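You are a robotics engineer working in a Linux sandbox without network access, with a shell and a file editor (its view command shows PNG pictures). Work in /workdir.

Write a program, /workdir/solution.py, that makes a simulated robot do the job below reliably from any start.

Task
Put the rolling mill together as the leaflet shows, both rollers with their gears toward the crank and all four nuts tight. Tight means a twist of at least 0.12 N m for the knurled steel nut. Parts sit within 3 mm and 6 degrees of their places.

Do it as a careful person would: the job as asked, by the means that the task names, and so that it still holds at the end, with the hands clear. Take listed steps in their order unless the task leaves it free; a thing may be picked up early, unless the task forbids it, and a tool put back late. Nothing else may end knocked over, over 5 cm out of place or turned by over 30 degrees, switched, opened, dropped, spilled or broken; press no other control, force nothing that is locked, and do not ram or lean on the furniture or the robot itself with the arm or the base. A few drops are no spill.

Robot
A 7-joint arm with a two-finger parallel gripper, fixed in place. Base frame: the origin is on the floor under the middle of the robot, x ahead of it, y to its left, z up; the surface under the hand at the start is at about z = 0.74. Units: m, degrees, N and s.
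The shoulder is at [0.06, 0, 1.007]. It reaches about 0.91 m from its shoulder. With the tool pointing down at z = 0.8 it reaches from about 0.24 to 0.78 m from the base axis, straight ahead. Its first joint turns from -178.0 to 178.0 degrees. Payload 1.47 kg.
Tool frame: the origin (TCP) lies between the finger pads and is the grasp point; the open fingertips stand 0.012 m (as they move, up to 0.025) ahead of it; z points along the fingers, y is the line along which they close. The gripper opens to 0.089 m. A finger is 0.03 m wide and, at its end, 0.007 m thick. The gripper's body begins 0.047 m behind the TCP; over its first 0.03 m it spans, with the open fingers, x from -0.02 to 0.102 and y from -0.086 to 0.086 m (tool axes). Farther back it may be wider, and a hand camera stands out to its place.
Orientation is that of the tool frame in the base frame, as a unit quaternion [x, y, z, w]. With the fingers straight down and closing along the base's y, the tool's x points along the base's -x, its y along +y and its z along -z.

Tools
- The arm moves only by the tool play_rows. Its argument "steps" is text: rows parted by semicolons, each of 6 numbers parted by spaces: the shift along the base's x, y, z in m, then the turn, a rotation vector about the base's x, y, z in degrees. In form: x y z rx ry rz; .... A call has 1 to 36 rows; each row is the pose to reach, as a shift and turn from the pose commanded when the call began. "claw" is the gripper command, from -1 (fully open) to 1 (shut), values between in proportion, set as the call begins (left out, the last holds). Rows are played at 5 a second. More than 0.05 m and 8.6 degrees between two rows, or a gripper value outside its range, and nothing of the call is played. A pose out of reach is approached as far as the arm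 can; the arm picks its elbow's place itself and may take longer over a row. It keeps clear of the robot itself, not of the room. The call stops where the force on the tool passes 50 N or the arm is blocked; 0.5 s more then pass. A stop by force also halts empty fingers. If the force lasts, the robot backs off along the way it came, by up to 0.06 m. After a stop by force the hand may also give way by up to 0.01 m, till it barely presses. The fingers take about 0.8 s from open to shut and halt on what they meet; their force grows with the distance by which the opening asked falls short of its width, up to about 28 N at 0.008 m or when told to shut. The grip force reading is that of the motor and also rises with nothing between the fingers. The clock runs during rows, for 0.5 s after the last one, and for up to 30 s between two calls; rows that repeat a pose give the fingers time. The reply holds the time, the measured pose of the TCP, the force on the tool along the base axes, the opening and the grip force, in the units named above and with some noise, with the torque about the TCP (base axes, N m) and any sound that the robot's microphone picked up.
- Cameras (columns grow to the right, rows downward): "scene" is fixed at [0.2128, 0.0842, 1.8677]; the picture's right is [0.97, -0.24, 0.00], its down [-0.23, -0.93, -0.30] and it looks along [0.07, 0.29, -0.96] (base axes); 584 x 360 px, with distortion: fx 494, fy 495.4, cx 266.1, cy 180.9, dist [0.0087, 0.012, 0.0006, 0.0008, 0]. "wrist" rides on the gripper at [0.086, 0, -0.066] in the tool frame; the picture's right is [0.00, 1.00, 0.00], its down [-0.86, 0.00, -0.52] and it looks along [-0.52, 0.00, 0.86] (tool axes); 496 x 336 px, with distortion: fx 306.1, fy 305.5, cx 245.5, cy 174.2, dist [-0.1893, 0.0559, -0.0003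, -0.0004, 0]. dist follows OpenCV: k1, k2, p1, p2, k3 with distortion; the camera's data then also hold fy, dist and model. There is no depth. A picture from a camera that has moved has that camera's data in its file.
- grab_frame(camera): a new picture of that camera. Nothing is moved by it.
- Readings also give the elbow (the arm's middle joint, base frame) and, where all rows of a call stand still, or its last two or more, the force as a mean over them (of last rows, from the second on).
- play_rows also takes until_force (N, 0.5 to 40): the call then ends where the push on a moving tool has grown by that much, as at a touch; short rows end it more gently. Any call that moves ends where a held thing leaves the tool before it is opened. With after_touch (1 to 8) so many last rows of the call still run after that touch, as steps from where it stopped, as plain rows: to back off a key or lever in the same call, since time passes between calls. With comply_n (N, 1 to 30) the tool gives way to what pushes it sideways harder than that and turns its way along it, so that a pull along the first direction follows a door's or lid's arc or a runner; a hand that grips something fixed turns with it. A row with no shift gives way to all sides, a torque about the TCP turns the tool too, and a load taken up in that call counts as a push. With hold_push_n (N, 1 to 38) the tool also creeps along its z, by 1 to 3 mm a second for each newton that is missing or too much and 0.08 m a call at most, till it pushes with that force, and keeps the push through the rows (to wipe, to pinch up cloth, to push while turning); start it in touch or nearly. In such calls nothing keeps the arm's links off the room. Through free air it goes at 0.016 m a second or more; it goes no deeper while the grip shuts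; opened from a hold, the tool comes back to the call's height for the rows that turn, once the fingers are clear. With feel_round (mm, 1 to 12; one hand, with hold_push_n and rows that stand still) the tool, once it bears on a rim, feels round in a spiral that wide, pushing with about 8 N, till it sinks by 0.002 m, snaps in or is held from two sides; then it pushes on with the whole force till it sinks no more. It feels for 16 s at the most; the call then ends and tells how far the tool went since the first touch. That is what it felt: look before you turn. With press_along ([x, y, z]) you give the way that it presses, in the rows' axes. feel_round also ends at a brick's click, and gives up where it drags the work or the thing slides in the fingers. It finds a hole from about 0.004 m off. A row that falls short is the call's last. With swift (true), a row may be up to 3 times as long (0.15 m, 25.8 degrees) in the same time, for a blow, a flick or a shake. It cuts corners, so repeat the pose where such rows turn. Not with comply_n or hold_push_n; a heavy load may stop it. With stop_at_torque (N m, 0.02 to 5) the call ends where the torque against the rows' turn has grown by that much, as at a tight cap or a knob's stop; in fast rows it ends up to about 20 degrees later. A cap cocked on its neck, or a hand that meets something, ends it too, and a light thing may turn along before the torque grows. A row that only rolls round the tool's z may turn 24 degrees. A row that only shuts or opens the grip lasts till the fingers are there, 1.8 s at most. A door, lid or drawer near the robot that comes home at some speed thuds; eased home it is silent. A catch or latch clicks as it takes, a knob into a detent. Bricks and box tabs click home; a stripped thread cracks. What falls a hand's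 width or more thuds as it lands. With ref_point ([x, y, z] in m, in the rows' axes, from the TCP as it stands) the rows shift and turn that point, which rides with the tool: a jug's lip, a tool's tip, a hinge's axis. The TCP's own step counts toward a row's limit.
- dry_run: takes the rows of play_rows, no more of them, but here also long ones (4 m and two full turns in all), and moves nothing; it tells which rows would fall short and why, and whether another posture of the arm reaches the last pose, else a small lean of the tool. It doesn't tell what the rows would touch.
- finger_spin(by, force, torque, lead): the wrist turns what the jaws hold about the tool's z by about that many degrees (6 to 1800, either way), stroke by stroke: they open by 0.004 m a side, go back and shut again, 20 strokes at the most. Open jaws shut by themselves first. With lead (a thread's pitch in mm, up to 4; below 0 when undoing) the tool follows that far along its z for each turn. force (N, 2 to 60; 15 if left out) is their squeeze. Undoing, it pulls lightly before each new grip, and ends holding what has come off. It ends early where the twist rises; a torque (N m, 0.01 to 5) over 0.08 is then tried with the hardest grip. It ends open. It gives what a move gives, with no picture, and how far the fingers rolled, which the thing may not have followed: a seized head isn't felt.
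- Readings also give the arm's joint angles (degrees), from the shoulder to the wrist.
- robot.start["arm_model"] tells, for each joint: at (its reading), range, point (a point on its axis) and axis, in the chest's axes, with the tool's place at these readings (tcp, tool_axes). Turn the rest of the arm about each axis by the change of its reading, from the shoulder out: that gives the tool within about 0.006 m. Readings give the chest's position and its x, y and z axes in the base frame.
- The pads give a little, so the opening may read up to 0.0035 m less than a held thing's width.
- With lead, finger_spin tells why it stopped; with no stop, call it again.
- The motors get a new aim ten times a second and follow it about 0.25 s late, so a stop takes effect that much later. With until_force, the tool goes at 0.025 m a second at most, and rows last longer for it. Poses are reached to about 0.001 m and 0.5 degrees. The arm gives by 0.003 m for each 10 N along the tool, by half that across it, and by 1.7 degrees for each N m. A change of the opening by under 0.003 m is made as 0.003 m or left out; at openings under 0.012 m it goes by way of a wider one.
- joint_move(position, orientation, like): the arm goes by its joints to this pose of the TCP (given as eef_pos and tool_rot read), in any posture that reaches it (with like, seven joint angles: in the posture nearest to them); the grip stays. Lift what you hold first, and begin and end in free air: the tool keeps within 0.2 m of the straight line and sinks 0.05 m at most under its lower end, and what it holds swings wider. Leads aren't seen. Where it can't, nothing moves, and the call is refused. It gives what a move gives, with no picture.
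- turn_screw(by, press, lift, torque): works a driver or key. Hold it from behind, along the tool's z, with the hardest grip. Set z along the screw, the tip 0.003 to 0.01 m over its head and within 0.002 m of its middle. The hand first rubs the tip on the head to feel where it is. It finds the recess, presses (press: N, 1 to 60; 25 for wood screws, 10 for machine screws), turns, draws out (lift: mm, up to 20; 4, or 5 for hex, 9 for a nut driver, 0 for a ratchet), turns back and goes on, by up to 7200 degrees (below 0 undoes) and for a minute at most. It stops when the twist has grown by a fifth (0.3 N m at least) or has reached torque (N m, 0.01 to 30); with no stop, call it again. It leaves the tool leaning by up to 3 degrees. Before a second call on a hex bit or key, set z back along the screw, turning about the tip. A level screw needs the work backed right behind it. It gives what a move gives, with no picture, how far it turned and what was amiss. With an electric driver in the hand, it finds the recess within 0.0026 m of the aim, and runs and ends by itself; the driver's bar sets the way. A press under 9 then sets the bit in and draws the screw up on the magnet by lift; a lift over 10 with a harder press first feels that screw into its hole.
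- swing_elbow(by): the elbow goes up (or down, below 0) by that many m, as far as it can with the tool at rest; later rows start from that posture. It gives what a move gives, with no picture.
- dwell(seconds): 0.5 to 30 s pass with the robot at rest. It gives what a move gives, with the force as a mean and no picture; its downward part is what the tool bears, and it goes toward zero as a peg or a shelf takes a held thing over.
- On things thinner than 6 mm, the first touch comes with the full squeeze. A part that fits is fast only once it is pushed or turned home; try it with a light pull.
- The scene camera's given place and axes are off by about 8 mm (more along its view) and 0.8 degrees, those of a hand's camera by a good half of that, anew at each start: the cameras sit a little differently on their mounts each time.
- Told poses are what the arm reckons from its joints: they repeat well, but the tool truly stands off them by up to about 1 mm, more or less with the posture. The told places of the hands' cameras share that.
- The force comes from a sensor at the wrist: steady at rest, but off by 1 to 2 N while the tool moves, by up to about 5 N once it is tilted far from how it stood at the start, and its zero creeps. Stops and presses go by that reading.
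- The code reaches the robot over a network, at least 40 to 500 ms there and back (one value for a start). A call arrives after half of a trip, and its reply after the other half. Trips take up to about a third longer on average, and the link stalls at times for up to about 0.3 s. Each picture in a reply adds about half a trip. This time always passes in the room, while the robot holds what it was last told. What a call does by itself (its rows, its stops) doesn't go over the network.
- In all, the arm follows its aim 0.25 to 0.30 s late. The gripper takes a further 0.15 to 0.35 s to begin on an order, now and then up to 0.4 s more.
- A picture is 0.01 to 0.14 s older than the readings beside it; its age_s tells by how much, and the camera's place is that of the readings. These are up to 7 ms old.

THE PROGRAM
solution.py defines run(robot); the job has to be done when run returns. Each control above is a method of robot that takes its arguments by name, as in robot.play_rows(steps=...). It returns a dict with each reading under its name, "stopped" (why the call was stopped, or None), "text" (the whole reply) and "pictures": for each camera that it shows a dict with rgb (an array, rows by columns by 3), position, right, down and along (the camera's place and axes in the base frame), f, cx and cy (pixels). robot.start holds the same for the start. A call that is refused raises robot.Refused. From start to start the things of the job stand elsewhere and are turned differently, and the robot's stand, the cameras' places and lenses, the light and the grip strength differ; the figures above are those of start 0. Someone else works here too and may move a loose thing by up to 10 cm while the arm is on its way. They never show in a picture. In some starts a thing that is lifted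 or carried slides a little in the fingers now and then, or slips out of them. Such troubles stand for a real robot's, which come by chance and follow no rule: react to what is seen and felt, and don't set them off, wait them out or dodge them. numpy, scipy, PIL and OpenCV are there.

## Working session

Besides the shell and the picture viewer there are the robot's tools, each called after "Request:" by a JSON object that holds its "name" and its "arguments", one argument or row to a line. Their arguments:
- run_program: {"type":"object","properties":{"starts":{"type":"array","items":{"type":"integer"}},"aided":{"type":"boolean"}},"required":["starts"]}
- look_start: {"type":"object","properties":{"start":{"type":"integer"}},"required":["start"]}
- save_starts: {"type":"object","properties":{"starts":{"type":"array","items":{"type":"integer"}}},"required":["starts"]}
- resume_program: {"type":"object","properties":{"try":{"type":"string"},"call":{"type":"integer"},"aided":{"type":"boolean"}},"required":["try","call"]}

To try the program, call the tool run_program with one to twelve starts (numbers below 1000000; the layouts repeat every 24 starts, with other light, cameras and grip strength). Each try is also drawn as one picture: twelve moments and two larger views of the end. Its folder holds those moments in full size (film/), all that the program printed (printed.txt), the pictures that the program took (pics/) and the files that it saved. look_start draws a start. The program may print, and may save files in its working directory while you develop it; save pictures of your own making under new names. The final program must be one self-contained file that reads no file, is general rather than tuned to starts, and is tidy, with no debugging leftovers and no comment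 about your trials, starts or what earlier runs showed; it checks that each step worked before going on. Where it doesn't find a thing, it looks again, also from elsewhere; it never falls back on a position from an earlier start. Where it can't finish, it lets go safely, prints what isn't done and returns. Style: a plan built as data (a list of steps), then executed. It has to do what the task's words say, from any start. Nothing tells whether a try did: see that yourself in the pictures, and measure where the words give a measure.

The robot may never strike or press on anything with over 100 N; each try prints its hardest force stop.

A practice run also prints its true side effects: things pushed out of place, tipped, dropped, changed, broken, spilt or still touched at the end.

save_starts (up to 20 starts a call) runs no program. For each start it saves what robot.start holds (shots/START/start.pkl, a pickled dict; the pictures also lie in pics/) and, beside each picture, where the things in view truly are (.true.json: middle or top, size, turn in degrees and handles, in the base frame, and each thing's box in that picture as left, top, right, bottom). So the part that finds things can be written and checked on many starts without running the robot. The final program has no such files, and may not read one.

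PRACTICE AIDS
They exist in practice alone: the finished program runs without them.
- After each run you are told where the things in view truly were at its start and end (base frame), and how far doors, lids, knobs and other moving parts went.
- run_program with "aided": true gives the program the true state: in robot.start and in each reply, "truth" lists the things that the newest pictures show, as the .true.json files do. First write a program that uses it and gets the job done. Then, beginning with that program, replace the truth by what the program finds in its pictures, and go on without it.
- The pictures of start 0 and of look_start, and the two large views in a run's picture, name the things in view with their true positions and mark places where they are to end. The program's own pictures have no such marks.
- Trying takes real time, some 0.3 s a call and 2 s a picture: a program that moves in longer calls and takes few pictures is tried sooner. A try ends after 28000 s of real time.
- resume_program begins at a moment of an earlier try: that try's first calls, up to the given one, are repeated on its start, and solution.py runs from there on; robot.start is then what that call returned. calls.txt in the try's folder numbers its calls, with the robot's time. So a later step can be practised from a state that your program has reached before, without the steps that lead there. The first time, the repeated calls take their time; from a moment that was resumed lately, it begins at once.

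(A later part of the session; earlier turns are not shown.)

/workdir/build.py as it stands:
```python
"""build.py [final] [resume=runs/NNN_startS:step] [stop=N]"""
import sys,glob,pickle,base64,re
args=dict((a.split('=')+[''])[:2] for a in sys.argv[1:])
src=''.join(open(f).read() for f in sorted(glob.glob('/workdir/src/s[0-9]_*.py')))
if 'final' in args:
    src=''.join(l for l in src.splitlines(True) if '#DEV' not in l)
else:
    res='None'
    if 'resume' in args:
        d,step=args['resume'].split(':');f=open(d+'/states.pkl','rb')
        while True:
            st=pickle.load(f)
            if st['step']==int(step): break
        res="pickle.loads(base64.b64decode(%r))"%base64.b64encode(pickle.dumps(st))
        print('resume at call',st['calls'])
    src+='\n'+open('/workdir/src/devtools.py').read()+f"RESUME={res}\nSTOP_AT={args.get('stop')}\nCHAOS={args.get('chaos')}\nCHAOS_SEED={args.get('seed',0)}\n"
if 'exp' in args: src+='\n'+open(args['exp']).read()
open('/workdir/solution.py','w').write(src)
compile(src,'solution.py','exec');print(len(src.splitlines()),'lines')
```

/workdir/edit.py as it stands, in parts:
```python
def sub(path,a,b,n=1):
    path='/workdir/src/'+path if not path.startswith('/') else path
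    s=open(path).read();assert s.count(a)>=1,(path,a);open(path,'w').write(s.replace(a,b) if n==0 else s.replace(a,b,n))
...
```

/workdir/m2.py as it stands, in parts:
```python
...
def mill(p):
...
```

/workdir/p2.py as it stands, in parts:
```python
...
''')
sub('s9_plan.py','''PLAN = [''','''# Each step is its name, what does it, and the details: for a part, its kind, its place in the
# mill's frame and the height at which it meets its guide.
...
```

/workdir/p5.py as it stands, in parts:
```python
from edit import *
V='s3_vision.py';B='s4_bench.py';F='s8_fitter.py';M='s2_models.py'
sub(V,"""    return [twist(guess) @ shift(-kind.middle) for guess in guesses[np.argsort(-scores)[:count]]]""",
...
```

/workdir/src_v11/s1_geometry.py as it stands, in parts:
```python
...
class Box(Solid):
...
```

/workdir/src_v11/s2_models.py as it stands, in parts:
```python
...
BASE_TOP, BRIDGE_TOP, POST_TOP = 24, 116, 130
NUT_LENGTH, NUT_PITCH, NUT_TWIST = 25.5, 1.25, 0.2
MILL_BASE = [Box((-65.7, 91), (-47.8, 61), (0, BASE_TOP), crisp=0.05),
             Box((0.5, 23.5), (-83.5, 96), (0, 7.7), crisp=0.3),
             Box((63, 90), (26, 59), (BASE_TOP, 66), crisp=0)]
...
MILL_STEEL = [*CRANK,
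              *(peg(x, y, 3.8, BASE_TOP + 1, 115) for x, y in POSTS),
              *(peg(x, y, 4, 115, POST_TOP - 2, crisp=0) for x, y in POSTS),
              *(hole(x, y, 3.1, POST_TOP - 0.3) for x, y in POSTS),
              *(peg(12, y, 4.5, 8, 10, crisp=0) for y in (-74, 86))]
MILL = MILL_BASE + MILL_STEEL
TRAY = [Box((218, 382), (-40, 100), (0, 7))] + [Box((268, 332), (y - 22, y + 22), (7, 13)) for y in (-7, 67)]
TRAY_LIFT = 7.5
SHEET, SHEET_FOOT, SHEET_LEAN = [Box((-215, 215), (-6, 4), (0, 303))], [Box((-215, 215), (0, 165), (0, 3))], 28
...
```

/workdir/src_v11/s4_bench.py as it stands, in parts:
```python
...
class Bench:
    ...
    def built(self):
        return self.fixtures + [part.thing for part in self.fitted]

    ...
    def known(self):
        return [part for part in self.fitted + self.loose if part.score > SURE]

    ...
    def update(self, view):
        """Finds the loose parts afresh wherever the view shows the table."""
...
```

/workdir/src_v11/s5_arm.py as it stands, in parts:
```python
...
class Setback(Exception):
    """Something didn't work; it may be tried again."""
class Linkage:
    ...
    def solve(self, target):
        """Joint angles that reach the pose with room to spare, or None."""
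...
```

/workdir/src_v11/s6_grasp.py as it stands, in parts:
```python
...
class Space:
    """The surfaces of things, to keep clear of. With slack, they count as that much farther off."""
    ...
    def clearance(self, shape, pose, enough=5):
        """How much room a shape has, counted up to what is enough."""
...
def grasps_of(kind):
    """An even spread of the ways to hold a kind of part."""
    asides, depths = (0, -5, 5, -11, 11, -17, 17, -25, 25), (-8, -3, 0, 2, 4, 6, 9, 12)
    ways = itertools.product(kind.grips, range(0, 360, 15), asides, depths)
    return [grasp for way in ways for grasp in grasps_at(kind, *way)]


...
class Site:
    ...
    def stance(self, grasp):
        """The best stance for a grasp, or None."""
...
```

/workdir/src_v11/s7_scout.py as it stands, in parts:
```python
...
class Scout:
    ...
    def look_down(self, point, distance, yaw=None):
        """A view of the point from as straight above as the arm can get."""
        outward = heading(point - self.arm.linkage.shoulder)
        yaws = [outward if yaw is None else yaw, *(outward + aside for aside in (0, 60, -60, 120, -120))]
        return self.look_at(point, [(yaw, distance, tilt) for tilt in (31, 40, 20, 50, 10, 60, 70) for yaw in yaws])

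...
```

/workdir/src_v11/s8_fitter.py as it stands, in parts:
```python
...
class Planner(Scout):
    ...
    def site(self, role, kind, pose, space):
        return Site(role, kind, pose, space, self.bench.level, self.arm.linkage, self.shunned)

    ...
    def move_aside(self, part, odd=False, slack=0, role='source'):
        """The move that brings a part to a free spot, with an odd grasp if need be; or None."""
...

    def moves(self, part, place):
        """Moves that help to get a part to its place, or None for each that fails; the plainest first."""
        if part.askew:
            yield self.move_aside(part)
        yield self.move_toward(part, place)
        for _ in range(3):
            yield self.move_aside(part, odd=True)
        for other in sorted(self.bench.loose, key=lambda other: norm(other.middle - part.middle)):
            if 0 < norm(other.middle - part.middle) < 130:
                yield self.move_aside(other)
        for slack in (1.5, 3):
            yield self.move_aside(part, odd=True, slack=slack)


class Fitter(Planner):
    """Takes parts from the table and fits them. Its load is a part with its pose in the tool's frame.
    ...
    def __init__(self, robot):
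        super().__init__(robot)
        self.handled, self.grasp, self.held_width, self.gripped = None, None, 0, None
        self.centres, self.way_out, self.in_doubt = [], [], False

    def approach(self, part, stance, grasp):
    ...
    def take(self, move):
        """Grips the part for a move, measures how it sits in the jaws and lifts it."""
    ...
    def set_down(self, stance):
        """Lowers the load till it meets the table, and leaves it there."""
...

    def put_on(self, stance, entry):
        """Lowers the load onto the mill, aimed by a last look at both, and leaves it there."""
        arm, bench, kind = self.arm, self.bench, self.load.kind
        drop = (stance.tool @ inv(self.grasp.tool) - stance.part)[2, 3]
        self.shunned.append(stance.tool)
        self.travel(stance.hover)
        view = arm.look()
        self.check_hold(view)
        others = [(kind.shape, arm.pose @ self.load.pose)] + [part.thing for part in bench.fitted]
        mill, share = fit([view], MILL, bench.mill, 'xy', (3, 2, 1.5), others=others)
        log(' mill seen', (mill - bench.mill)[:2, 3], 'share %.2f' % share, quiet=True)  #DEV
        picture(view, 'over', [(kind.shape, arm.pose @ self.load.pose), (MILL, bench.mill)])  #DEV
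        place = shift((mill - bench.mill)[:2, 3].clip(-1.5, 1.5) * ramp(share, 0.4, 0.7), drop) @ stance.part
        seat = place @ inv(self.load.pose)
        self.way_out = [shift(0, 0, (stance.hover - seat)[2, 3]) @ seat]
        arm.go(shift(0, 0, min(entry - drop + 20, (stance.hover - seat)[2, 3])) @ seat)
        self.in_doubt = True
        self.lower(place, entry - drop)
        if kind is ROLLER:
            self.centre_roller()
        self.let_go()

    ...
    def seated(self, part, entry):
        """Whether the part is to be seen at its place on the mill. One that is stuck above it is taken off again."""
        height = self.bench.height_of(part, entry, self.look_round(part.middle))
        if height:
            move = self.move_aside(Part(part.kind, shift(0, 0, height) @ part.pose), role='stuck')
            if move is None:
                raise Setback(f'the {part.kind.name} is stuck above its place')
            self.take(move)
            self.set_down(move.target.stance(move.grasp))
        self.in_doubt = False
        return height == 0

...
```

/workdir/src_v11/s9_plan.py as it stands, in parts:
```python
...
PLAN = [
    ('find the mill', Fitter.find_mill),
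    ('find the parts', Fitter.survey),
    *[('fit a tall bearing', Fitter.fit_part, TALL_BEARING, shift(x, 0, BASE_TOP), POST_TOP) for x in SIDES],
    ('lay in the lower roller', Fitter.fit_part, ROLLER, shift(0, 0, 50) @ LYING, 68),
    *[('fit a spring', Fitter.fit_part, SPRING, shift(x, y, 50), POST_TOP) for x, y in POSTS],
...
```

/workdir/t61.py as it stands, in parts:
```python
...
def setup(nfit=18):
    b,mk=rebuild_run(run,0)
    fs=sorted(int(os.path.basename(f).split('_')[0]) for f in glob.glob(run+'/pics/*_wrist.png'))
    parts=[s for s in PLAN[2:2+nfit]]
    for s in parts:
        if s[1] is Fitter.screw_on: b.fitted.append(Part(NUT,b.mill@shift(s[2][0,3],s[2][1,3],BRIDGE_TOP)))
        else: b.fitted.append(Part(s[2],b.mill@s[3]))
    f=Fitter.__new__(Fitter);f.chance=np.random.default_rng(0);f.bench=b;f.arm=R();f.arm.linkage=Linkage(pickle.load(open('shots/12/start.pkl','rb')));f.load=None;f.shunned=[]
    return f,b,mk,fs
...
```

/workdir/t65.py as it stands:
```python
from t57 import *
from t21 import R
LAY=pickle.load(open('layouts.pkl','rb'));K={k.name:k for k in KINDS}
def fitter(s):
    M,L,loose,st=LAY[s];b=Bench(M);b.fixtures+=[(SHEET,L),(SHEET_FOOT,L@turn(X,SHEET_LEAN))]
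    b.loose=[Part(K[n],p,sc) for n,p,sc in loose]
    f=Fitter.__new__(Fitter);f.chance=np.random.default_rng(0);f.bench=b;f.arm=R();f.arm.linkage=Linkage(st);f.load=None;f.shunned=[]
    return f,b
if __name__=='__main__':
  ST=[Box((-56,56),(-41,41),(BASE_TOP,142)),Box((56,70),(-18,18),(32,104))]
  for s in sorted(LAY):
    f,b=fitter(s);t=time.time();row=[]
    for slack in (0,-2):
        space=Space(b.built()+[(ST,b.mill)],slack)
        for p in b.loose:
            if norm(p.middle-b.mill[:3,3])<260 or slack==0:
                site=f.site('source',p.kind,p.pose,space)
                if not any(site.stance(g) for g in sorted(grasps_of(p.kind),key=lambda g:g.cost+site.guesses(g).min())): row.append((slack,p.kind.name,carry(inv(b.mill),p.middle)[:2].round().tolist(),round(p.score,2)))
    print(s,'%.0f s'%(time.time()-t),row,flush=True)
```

```bash
cd /workdir
python - <<'E'
from edit import *
sub('s2_models.py',"MILL = MILL_BASE + MILL_STEEL\n","MILL = MILL_BASE + MILL_STEEL\nSTACK = [Box((-56, 56), (-41, 41), (BASE_TOP, BRIDGE_TOP + NUT_LENGTH)), Box((56, 70), (-18, 18), (32, 104))]\n")
sub('s8_fitter.py','''    def moves(self, part, place):
''','''    def walled_in(self):
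        """The loose parts next to the mill on which the hand would have no plain grasp once the stack is built."""
        bench, space = self.bench, Space(self.bench.built() + [(STACK, self.bench.mill)])
        return [part for part in bench.known() if norm(part.middle - bench.mill[:3, 3]) < 170
                and not any(map(self.site('source', part.kind, part.pose, space).stance, grasps_of(part.kind)))]

    def moves(self, part, place):
''')
sub('s8_fitter.py','''        self.centres, self.way_out, self.in_doubt = [], [], False
''','''        self.centres, self.way_out, self.in_doubt, self.early_moves = [], [], False, iter(range(5))
''')
sub('s8_fitter.py','''    def put_on(self, stance, entry):
''','''    def put_aside(self, move):
        self.take(move)
        self.set_down(move.target.stance(move.grasp))

    def clear_corners(self):
        """Moves aside, while the mill is still low, the parts that it would wall in; within a few tries in all."""
        for _ in self.early_moves:
            for view in filter(None, [self.look_down(part.middle, 290) for part in self.walled_in()]):
                self.bench.update(view)
            moves = (self.move_aside(part, odd=True) for part in self.walled_in() for _ in range(4))
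            move = next(filter(None, moves), None)
            if move is None:
                return
            self.put_aside(move)

    def put_on(self, stance, entry):
''')
sub('s8_fitter.py','''                raise Setback(f'the {part.kind.name} is stuck above its place')
            self.take(move)
            self.set_down(move.target.stance(move.grasp))
''','''                raise Setback(f'the {part.kind.name} is stuck above its place')
            self.put_aside(move)
''')
sub('s9_plan.py','''    ('find the parts', Fitter.survey),
''','''    ('find the parts', Fitter.survey),
    ('get the parts out of tight corners', Fitter.clear_corners),
''')
E
sed -i 's/PLAN\[2:2+nfit\]/PLAN[3:3+nfit]/' t57.py t61.py
cat > t66.py <<'E'
from t65 import *
f,b=fitter(12);t=time.time();W=f.walled_in();print(W[0].kind.name,len(W),time.time()-t)
for k in range(10):
    t=time.time();m=f.move_aside(W[0],odd=True)
    if not m: print(None,time.time()-t);continue
    st=m.source.stance(m.grasp);T=inv(b.mill)@st.tool
    print(m.grasp.width,m.grasp.opening,'tcp',T[:3,3],'z',T[:3,2],'y',T[:3,1],'via',(inv(b.mill)@st.via)[:3,3],'cost %.1f %.1f'%(st.cost,m.grasp.cost),'J4',f.arm.linkage.solve(st.tool)[3].round(),'room %.1f'%m.source.space.clearance(m.grasp.hand,st.tool),'%.0f'%(time.time()-t),flush=True)
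E
timeout 500 python t66.py
```

```text
small gear 1 18.614489555358887
17.2 25.2 tcp [66.53 99.99 38.59] z [ 0.23  0.04 -0.97] y [-0.34 -0.94 -0.11] via [54.11 98.03 97.13] cost 2.3 7.5 J4 41.0 room 3.1 6
17.2 25.2 tcp [ 80.3  100.43  42.62] z [ 0.43  0.03 -0.9 ] y [ 0.34 -0.93  0.13] via [56.83 98.59 97.33] cost 3.7 7.3 J4 41.0 room 1.9 6
17.2 25.2 tcp [63.91 99.71 38.95] z [ 0.24  0.06 -0.97] y [-0.31 -0.94 -0.14] via [50.66 96.3  97.22] cost 2.7 8.1 J4 48.0 room 2.6 6
17.2 25.2 tcp [62.55 99.35 36.88] z [ 0.31  0.05 -0.95] y [0.25 0.96 0.14] via [45.23 96.52 94.01] cost 2.8 7.7 J4 47.0 room 2.5 6
17.2 25.2 tcp [63.47 97.97 38.42] z [ 0.37  0.04 -0.93] y [-0.18 -0.98 -0.12] via [43.03 95.6  94.42] cost 3.4 8.8 J4 46.0 room 1.9 7
17.2 25.2 tcp [61.19 96.53 36.1 ] z [ 0.47  0.05 -0.88] y [0.04 1.   0.08] via [35.2  93.75 89.5 ] cost 4.4 8.9 J4 48.0 room 0.8 7
17.2 21.7 tcp [67.04 99.5  35.78] z [ 0.15  0.09 -0.98] y [0.33 0.94 0.14] via [ 50.93  89.44 149.13] cost 3.8 8.5 J4 52.0 room 2.0 7
17.2 25.2 tcp [69.95 97.88 38.22] z [ 0.33  0.03 -0.94] y [-0.33 -0.93 -0.15] via [52.04 96.05 95.18] cost 4.1 7.0 J4 44.0 room 1.0 6
17.2 25.2 tcp [67.21 99.45 37.6 ] z [ 0.18  0.04 -0.98] y [0.27 0.96 0.09] via [57.56 97.39 96.71] cost 2.7 6.9 J4 42.0 room 2.4 6
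17.2 25.2 tcp [64.41 98.47 34.91] z [ 0.3   0.03 -0.95] y [-0.16 -0.98 -0.09] via [47.73 96.69 92.28] cost 3.4 6.9 J4 43.0 room 1.6 7
```

```bash
cd /workdir && python build.py stop=4
```

```text
1965 lines
```

Request:
{"name": "run_program", "arguments": {
  "starts": [12,36,60,84]
}}

```text
start 12: the program ran to its end; ended at 303 s after 133 calls; force stops 0; side effects: none; picture: runs/037_start12/film.png
truly, at the start (base frame, m): tall bronze bearing middle [0.328, 0.645, 0.753], turned 165.0 degrees; low brass bearing middle [0.367, 0.364, 0.748], turned 149.0 degrees; dark bearing cap middle [0.199, 0.592, 0.749], turned -74.0 degrees; tall bronze bearing middle [0.403, 0.584, 0.753], turned 44.0 degrees; low brass bearing middle [0.403, 0.477, 0.748], turned 94.0 degrees; dark bearing cap middle [0.268, 0.522, 0.749], turned 61.0 degrees; steel roller middle [0.732, 0.202, 0.765], turned 43.0 degrees; steel roller middle [0.784, 0.254, 0.765], turned 43.0 degrees; red spring middle [0.41, 0.676, 0.75], turned -106.0 degrees; red spring middle [0.46, 0.319, 0.75], turned 41.0 degrees; red spring middle [0.345, 0.55, 0.75], turned -106.0 degrees; red spring middle [0.482, 0.505, 0.75], turned -151.0 degrees; green top bridge middle [0.594, 0.304, 0.752], turned 37.0 degrees; small brass gear middle [0.648, 0.433, 0.752], turned -138.0 degrees; small brass gear middle [0.684, 0.363, 0.752], turned -49.0 degrees; large gear with handle middle [0.419, 0.253, 0.766], turned -81.0 degrees
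truly, at the end (base frame, m): tall bronze bearing middle [0.328, 0.645, 0.753], turned 165.0 degrees; low brass bearing middle [0.367, 0.364, 0.748], turned 149.0 degrees; dark bearing cap middle [0.199, 0.592, 0.749], turned -74.0 degrees; tall bronze bearing middle [0.489, 0.454, 0.778], turned -45.0 degrees; low brass bearing middle [0.403, 0.477, 0.748], turned 94.0 degrees; dark bearing cap middle [0.268, 0.522, 0.749], turned 61.0 degrees; steel roller middle [0.732, 0.202, 0.765], turned 43.0 degrees; steel roller middle [0.784, 0.254, 0.765], turned 43.0 degrees; red spring middle [0.41, 0.676, 0.75], turned -106.0 degrees; red spring middle [0.46, 0.319, 0.75], turned 41.0 degrees; red spring middle [0.345, 0.55, 0.75], turned -106.0 degrees; red spring middle [0.482, 0.505, 0.75], turned -151.0 degrees; green top bridge middle [0.594, 0.304, 0.752], turned 37.0 degrees; small brass gear middle [0.274, 0.407, 0.752], turned 28.0 degrees; small brass gear middle [0.684, 0.363, 0.752], turned -49.0 degrees; large gear with handle middle [0.419, 0.253, 0.766], turned -81.0 degrees
spot_mill 0.6896700859069824
spot_mill 0.8600194454193115
mill [521.48 420.79 740.06   0.     0.   -44.93] share 0.91 views 8 mount [-1.58 -2.72 -2.8   0.06  0.16  0.07]
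mill [521.48 420.79 739.89   0.     0.   -45.08] views 10 mount [-1.19 -2.65 -2.6   0.08  0.09  0.22]
parts [2, 1, 1, 2, 2, 2, 2, 4, 4]
The rolling mill is together.

start 36: the program ran to its end; ended at 297 s after 142 calls; force stops 0; side effects: none; picture: runs/037_start36/film.png
truly, at the start (base frame, m): tall bronze bearing middle [0.328, 0.645, 0.753], turned 165.0 degrees; low brass bearing middle [0.367, 0.364, 0.748], turned 149.0 degrees; dark bearing cap middle [0.199, 0.592, 0.749], turned -74.0 degrees; tall bronze bearing middle [0.403, 0.584, 0.753], turned 44.0 degrees; low brass bearing middle [0.403, 0.477, 0.748], turned 94.0 degrees; dark bearing cap middle [0.268, 0.522, 0.749], turned 61.0 degrees; steel roller middle [0.732, 0.202, 0.765], turned 43.0 degrees; steel roller middle [0.784, 0.254, 0.765], turned 43.0 degrees; red spring middle [0.41, 0.676, 0.75], turned -106.0 degrees; red spring middle [0.46, 0.319, 0.75], turned 41.0 degrees; red spring middle [0.345, 0.55, 0.75], turned -106.0 degrees; red spring middle [0.482, 0.505, 0.75], turned -151.0 degrees; green top bridge middle [0.594, 0.304, 0.752], turned 37.0 degrees; small brass gear middle [0.648, 0.433, 0.752], turned -138.0 degrees; small brass gear middle [0.684, 0.363, 0.752], turned -49.0 degrees; large gear with handle middle [0.419, 0.253, 0.766], turned -81.0 degrees
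truly, at the end (base frame, m): tall bronze bearing middle [0.328, 0.645, 0.753], turned 165.0 degrees; low brass bearing middle [0.367, 0.364, 0.748], turned 149.0 degrees; dark bearing cap middle [0.199, 0.592, 0.749], turned -74.0 degrees; tall bronze bearing middle [0.49, 0.455, 0.778], turned -44.0 degrees; low brass bearing middle [0.403, 0.477, 0.748], turned 94.0 degrees; dark bearing cap middle [0.268, 0.522, 0.749], turned 61.0 degrees; steel roller middle [0.732, 0.202, 0.765], turned 43.0 degrees; steel roller middle [0.784, 0.254, 0.765], turned 43.0 degrees; red spring middle [0.41, 0.676, 0.75], turned -106.0 degrees; red spring middle [0.46, 0.319, 0.75], turned 41.0 degrees; red spring middle [0.345, 0.55, 0.75], turned -106.0 degrees; red spring middle [0.482, 0.505, 0.75], turned -151.0 degrees; green top bridge middle [0.594, 0.304, 0.752], turned 37.0 degrees; small brass gear middle [0.684, 0.363, 0.752], turned -49.0 degrees; large gear with handle middle [0.419, 0.253, 0.766], turned -81.0 degrees; knurled steel nut middle [0.641, 0.134, 0.75], turned 83.0 degrees
spot_mill 0.807130753993988
spot_mill 0.7982606887817383
mill [520.31 422.5  740.05   0.     0.   -45.03] share 0.88 views 8 mount [-0.25 -2.44  3.72  0.03  0.11  0.26]
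mill [520.28 422.53 739.91   0.     0.   -45.  ] views 10 mount [-0.07 -2.29  3.7   0.05  0.08  0.22]
parts [2, 1, 1, 2, 2, 2, 2, 4, 4]
The rolling mill is together.

start 60: the program ran to its end; ended at 486 s after 203 calls; force stops 0; side effects: none; picture: runs/037_start60/film.png
truly, at the start (base frame, m): tall bronze bearing middle [0.328, 0.645, 0.753], turned 165.0 degrees; low brass bearing middle [0.367, 0.364, 0.748], turned 149.0 degrees; dark bearing cap middle [0.199, 0.592, 0.749], turned -74.0 degrees; tall bronze bearing middle [0.403, 0.584, 0.753], turned 44.0 degrees; low brass bearing middle [0.403, 0.477, 0.748], turned 94.0 degrees; dark bearing cap middle [0.268, 0.522, 0.749], turned 61.0 degrees; steel roller middle [0.732, 0.202, 0.765], turned 43.0 degrees; steel roller middle [0.784, 0.254, 0.765], turned 43.0 degrees; red spring middle [0.41, 0.676, 0.75], turned -106.0 degrees; red spring middle [0.46, 0.319, 0.75], turned 41.0 degrees; red spring middle [0.345, 0.55, 0.75], turned -106.0 degrees; red spring middle [0.482, 0.505, 0.75], turned -151.0 degrees; green top bridge middle [0.594, 0.304, 0.752], turned 37.0 degrees; small brass gear middle [0.648, 0.433, 0.752], turned -138.0 degrees; small brass gear middle [0.684, 0.363, 0.752], turned -49.0 degrees; large gear with handle middle [0.419, 0.253, 0.766], turned -81.0 degrees
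truly, at the end (base frame, m): tall bronze bearing middle [0.328, 0.645, 0.753], turned 165.0 degrees; low brass bearing middle [0.367, 0.364, 0.748], turned 149.0 degrees; dark bearing cap middle [0.199, 0.592, 0.749], turned -74.0 degrees; tall bronze bearing middle [0.489, 0.455, 0.778], turned 136.0 degrees; low brass bearing middle [0.403, 0.477, 0.748], turned 94.0 degrees; dark bearing cap middle [0.268, 0.522, 0.749], turned 61.0 degrees; steel roller middle [0.732, 0.202, 0.765], turned 43.0 degrees; steel roller middle [0.784, 0.254, 0.765], turned 43.0 degrees; red spring middle [0.41, 0.676, 0.75], turned -106.0 degrees; red spring middle [0.46, 0.319, 0.75], turned 41.0 degrees; red spring middle [0.328, 0.434, 0.75], turned -138.0 degrees; red spring middle [0.482, 0.505, 0.75], turned -151.0 degrees; green top bridge middle [0.594, 0.304, 0.752], turned 37.0 degrees; small brass gear middle [0.275, 0.409, 0.752], turned -93.0 degrees; small brass gear middle [0.684, 0.363, 0.752], turned -49.0 degrees; large gear with handle middle [0.419, 0.253, 0.766], turned -81.0 degrees
spot_mill 0.5535426735877991
spot_mill 0.8457956314086914
mill [520.93 422.81 738.63   0.     0.   -44.83] share 0.91 views 8 mount [ 3.4   1.12  0.35 -0.33 -0.13  0.06]
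mill [520.92 422.86 738.25   0.     0.   -44.95] views 10 mount [ 3.66  1.42  0.25 -0.25 -0.19  0.17]
parts [2, 1, 1, 2, 2, 2, 2, 4, 4]
Trying to fit a tall bearing: the arm was stopped: stopped in row 8: the held thing left the tool; the commanded pose is now the measured one.
The rolling mill is together.

start 84: the program ran to its end; ended at 276 s after 140 calls; force stops 0; side effects: none; picture: runs/037_start84/film.png
truly, at the start (base frame, m): tall bronze bearing middle [0.328, 0.645, 0.753], turned 165.0 degrees; low brass bearing middle [0.367, 0.364, 0.748], turned 149.0 degrees; dark bearing cap middle [0.199, 0.592, 0.749], turned -74.0 degrees; tall bronze bearing middle [0.403, 0.584, 0.753], turned 44.0 degrees; low brass bearing middle [0.403, 0.477, 0.748], turned 94.0 degrees; dark bearing cap middle [0.268, 0.522, 0.749], turned 61.0 degrees; steel roller middle [0.732, 0.202, 0.765], turned 43.0 degrees; steel roller middle [0.784, 0.254, 0.765], turned 43.0 degrees; red spring middle [0.41, 0.676, 0.75], turned -106.0 degrees; red spring middle [0.46, 0.319, 0.75], turned 41.0 degrees; red spring middle [0.345, 0.55, 0.75], turned -106.0 degrees; red spring middle [0.482, 0.505, 0.75], turned -151.0 degrees; green top bridge middle [0.594, 0.304, 0.752], turned 37.0 degrees; small brass gear middle [0.648, 0.433, 0.752], turned -138.0 degrees; small brass gear middle [0.684, 0.363, 0.752], turned -49.0 degrees; large gear with handle middle [0.419, 0.253, 0.766], turned -81.0 degrees
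truly, at the end (base frame, m): tall bronze bearing middle [0.328, 0.645, 0.753], turned 165.0 degrees; low brass bearing middle [0.367, 0.364, 0.748], turned 149.0 degrees; dark bearing cap middle [0.199, 0.592, 0.749], turned -74.0 degrees; tall bronze bearing middle [0.49, 0.454, 0.778], turned -44.0 degrees; low brass bearing middle [0.403, 0.477, 0.748], turned 94.0 degrees; dark bearing cap middle [0.268, 0.522, 0.749], turned 61.0 degrees; steel roller middle [0.732, 0.202, 0.765], turned 43.0 degrees; steel roller middle [0.784, 0.254, 0.765], turned 43.0 degrees; red spring middle [0.41, 0.676, 0.75], turned -106.0 degrees; red spring middle [0.46, 0.319, 0.75], turned 41.0 degrees; red spring middle [0.345, 0.55, 0.75], turned -106.0 degrees; red spring middle [0.482, 0.505, 0.75], turned -151.0 degrees; green top bridge middle [0.594, 0.304, 0.752], turned 37.0 degrees; small brass gear middle [0.274, 0.409, 0.752], turned -93.0 degrees; small brass gear middle [0.684, 0.363, 0.752], turned -49.0 degrees; large gear with handle middle [0.419, 0.253, 0.766], turned -81.0 degrees
spot_mill 0.7719886898994446
spot_mill 0.8638052940368652
mill [521.38 422.27 739.22   0.     0.   -44.92] share 0.92 views 8 mount [ 1.32  2.4  -9.92 -0.12 -0.13  0.41]
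mill [521.41 422.26 739.12   0.     0.   -44.96] views 10 mount [ 1.61  2.62 -9.96 -0.09 -0.19  0.45]
parts [2, 1, 1, 2, 2, 2, 2, 4, 4]
The rolling mill is together.
```

```bash
cd /workdir && for s in 12 36 84; do sed -n '/== step 2/,/== step 3/p' runs/037_start$s/log.txt | grep -v "^travel\| pic "; done; echo; sed -n '/== step 2/,$p' runs/037_start60/log.txt | grep -v "^travel\| pic "
```

```text
== step 2 get the parts out of tight corners call 66 clock 94.8 real 158
small gear at [81. 98. 12.] tilt 0 RELOCATE(0) w17/25 lean 13/13
 gripped w 18.4 F [0.06 0.08 0.84] in hand [-0.05  0.03  0.24]
  set down h 0.8
== step 3 fit a tall bearing call 91 clock 197.8 real 263
== step 2 get the parts out of tight corners call 66 clock 85.2 real 146
small gear at [82. 98. 12.] tilt 0 RELOCATE(0) w17/25 lean 28/28
 low look [-0.38  0.26  0.  ] score 0.90
 gripped w 18.0 F [-0.07  0.47 -0.34] in hand [-0.11 -0.02  0.21]
  set down h -0.5
== step 3 fit a tall bearing call 90 clock 184.0 real 246
== step 2 get the parts out of tight corners call 66 clock 75.8 real 155
small gear at [82. 97. 12.] tilt 0 RELOCATE(0) w17/25 lean 28/28
 low look [-0.23  0.33  0.  ] score 0.95
 gripped w 18.4 F [ 0.39 -0.9  -0.14] in hand [ 0.34  0.05 -0.65]
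  set down h -0.7
== step 3 fit a tall bearing call 90 clock 171.0 real 263

== step 2 get the parts out of tight corners call 66 clock 107.4 real 152
small gear at [81. 98. 12.] tilt 0 RELOCATE(0) w17/25 lean 28/28
 low look [-0.12 -0.08  0.  ] score 0.89
 gripped w 18.4 F [-0.57 -0.72  0.05] in hand [ 0.2   0.03 -0.39]
  set down h -0.3
== step 3 fit a tall bearing call 90 clock 214.3 real 265
tall bearing at [-198.   31.   13.] tilt 0 direct w20/28 lean 0/0
 low look [ 0.67 -0.13  0.  ] score 1.12
 gripped w 20.0 F [-0.09  0.36 -0.13] in hand [-0.13  0.24  0.37]
      ! 108 play_rows stopped in row 8: the held thing left the tool; the commanded pose is now the measured one []
  SETBACK the arm was stopped: stopped in row 8: the held thing left the tool; the commanded pose is now the measured one
   ex_03_010 tall bearing [-179.  -15.] rest 1.33 z13 tilt0 | askew none | true None
tall bearing at [-179.  -15.   13.] tilt 0 direct w20/28 lean 0/0
 low look [-0.2  -0.12  0.  ] score 1.17
 gripped w 20.0 F [-0.05 -0.02 -0.09] in hand [-0.74  0.16  0.58]
 over: w 20.0 slid [ 0.02 -0.    0.02] turn -0.1
 mill seen [ 0.03 -0.24] share 0.81
  lower free h 56.3 entry 79 F [ 0.1 -0.1  0.1] aim [0. 0.] off [-0.12 -0.05]
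  lower free h 4.2 entry 79 F [-0.2 -0.2 -0.1] aim [0. 0.] off [-0.32 -0.05]
  lower free h -1.5 entry 79 F [-0.1 -0.2  0.2] aim [0. 0.] off [-0.22  0.05]
 seated 4 at 0: 1.42 above: 0.88 h 5
```

View /workdir/runs/037_start60/film.png

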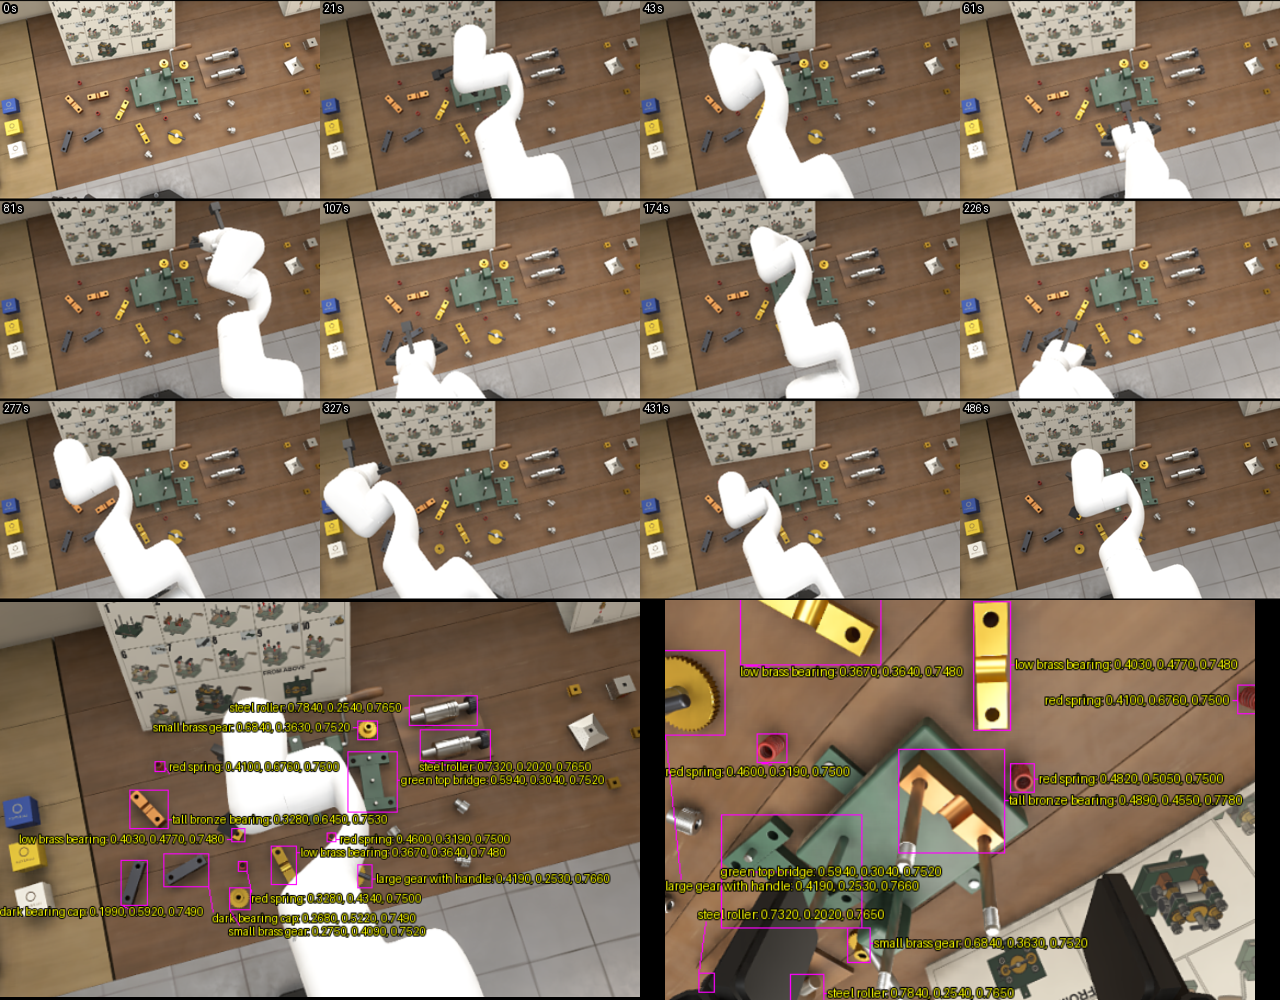

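```bash
cd /workdir && python build.py final && python lint.py; awk 'length>120' solution.py; grep -n "DEV\|dev_\|log(\|picture(" solution.py; sed -n 1,40p solution.py; diff final_v11.py solution.py
```

```text
1849 lines
unused in edges {'eye'}
unused in hides {'eye'}
unused in edges {'eye'}
undefined set()
593:    red, green, blue = np.moveaxis(np.log((cv2.GaussianBlur(rgb, (0, 0), 0.7) + 10) / (wood + 10)), 2, 0)
837:                    found.append((abs(np.log(area / usual)) + view.slant(spot) / 30, spot))
"""Puts the rolling mill together in the order of its leaflet.

Lengths are in mm, angles in degrees and forces in N; a pose is a 4 x 4 matrix. The mill's
frame has its origin on the table under the middle of the posts, x toward the crank and z up.
"""
import contextlib
import functools
import itertools
from dataclasses import dataclass

import cv2
import numpy as np
from numpy.linalg import inv, norm
from scipy.spatial import ConvexHull, cKDTree
from scipy.spatial.transform import Rotation


# ---------------------------------------------------------------------------- geometry

X, Y, Z = np.eye(3)


def pose_of(position=(0, 0, 0), axes=np.eye(3)):
    pose = np.eye(4)
    pose[:3, :3], pose[:3, 3] = axes, position
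    return pose


def pose_from(metres, axes):
    """A pose from a position and three axes as the robot tells them."""
    return pose_of(1000 * np.array(metres), Rotation.from_matrix(np.array(axes).T).as_matrix())


def shift(*xyz):
    return pose_of(np.hstack(xyz))


def turn(axis, degrees):
    return pose_of(axes=cv2.Rodrigues(axis * np.radians(degrees))[0])

242a243
> STACK = [Box((-56, 56), (-41, 41), (BASE_TOP, BRIDGE_TOP + NUT_LENGTH)), Box((56, 70), (-18, 18), (32, 104))]
1487a1489,1494
>     def walled_in(self):
>         """The loose parts next to the mill on which the hand would have no plain grasp once the stack is built."""
>         bench, space = self.bench, Space(self.bench.built() + [(STACK, self.bench.mill)])
>         return [part for part in bench.known() if norm(part.middle - bench.mill[:3, 3]) < 170
>                 and not any(map(self.site('source', part.kind, part.pose, space).stance, grasps_of(part.kind)))]
> 
1511c1518
<         self.centres, self.way_out, self.in_doubt = [], [], False
---
>         self.centres, self.way_out, self.in_doubt, self.early_moves = [], [], False, iter(range(5))
1658a1666,1680
>     def put_aside(self, move):
>         self.take(move)
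>         self.set_down(move.target.stance(move.grasp))
> 
>     def clear_corners(self):
>         """Moves aside, while the mill is still low, the parts that it would wall in; within a few tries in all."""
>         for _ in self.early_moves:
>             for view in filter(None, [self.look_down(part.middle, 290) for part in self.walled_in()]):
>                 self.bench.update(view)
>             moves = (self.move_aside(part, odd=True) for part in self.walled_in() for _ in range(4))
>             move = next(filter(None, moves), None)
>             if move is None:
>                 return
>             self.put_aside(move)
> 
1699,1700c1721
<             self.take(move)
<             self.set_down(move.target.stance(move.grasp))
---
>             self.put_aside(move)
1798a1820
>     ('get the parts out of tight corners', Fitter.clear_corners),
```

```bash
cd /workdir && rm -rf src_v12 && cp -r src src_v12 && cp solution.py final_v12.py && md5sum solution.py; ls runs | sed 's/.*_start//' | sort -n | uniq | tr '\n' ' '
```

```text
96348780e2dd2ffe43c98cd0e9099cef  solution.py
0 1 2 3 4 5 6 7 8 9 10 11 12 13 14 15 16 17 18 19 20 21 22 23 25 26 27 29 32 36 48 49 51 52 53 54 56 59 60 72 73 74 75 76 77 78 79 80 81 82 83 84 96 97 98 99 100 101 102 103 104 105 106 107 120 125 128 130 170 198 202 221 241 246 250 264 265 266 267 268 270 271 272 273 275 
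```

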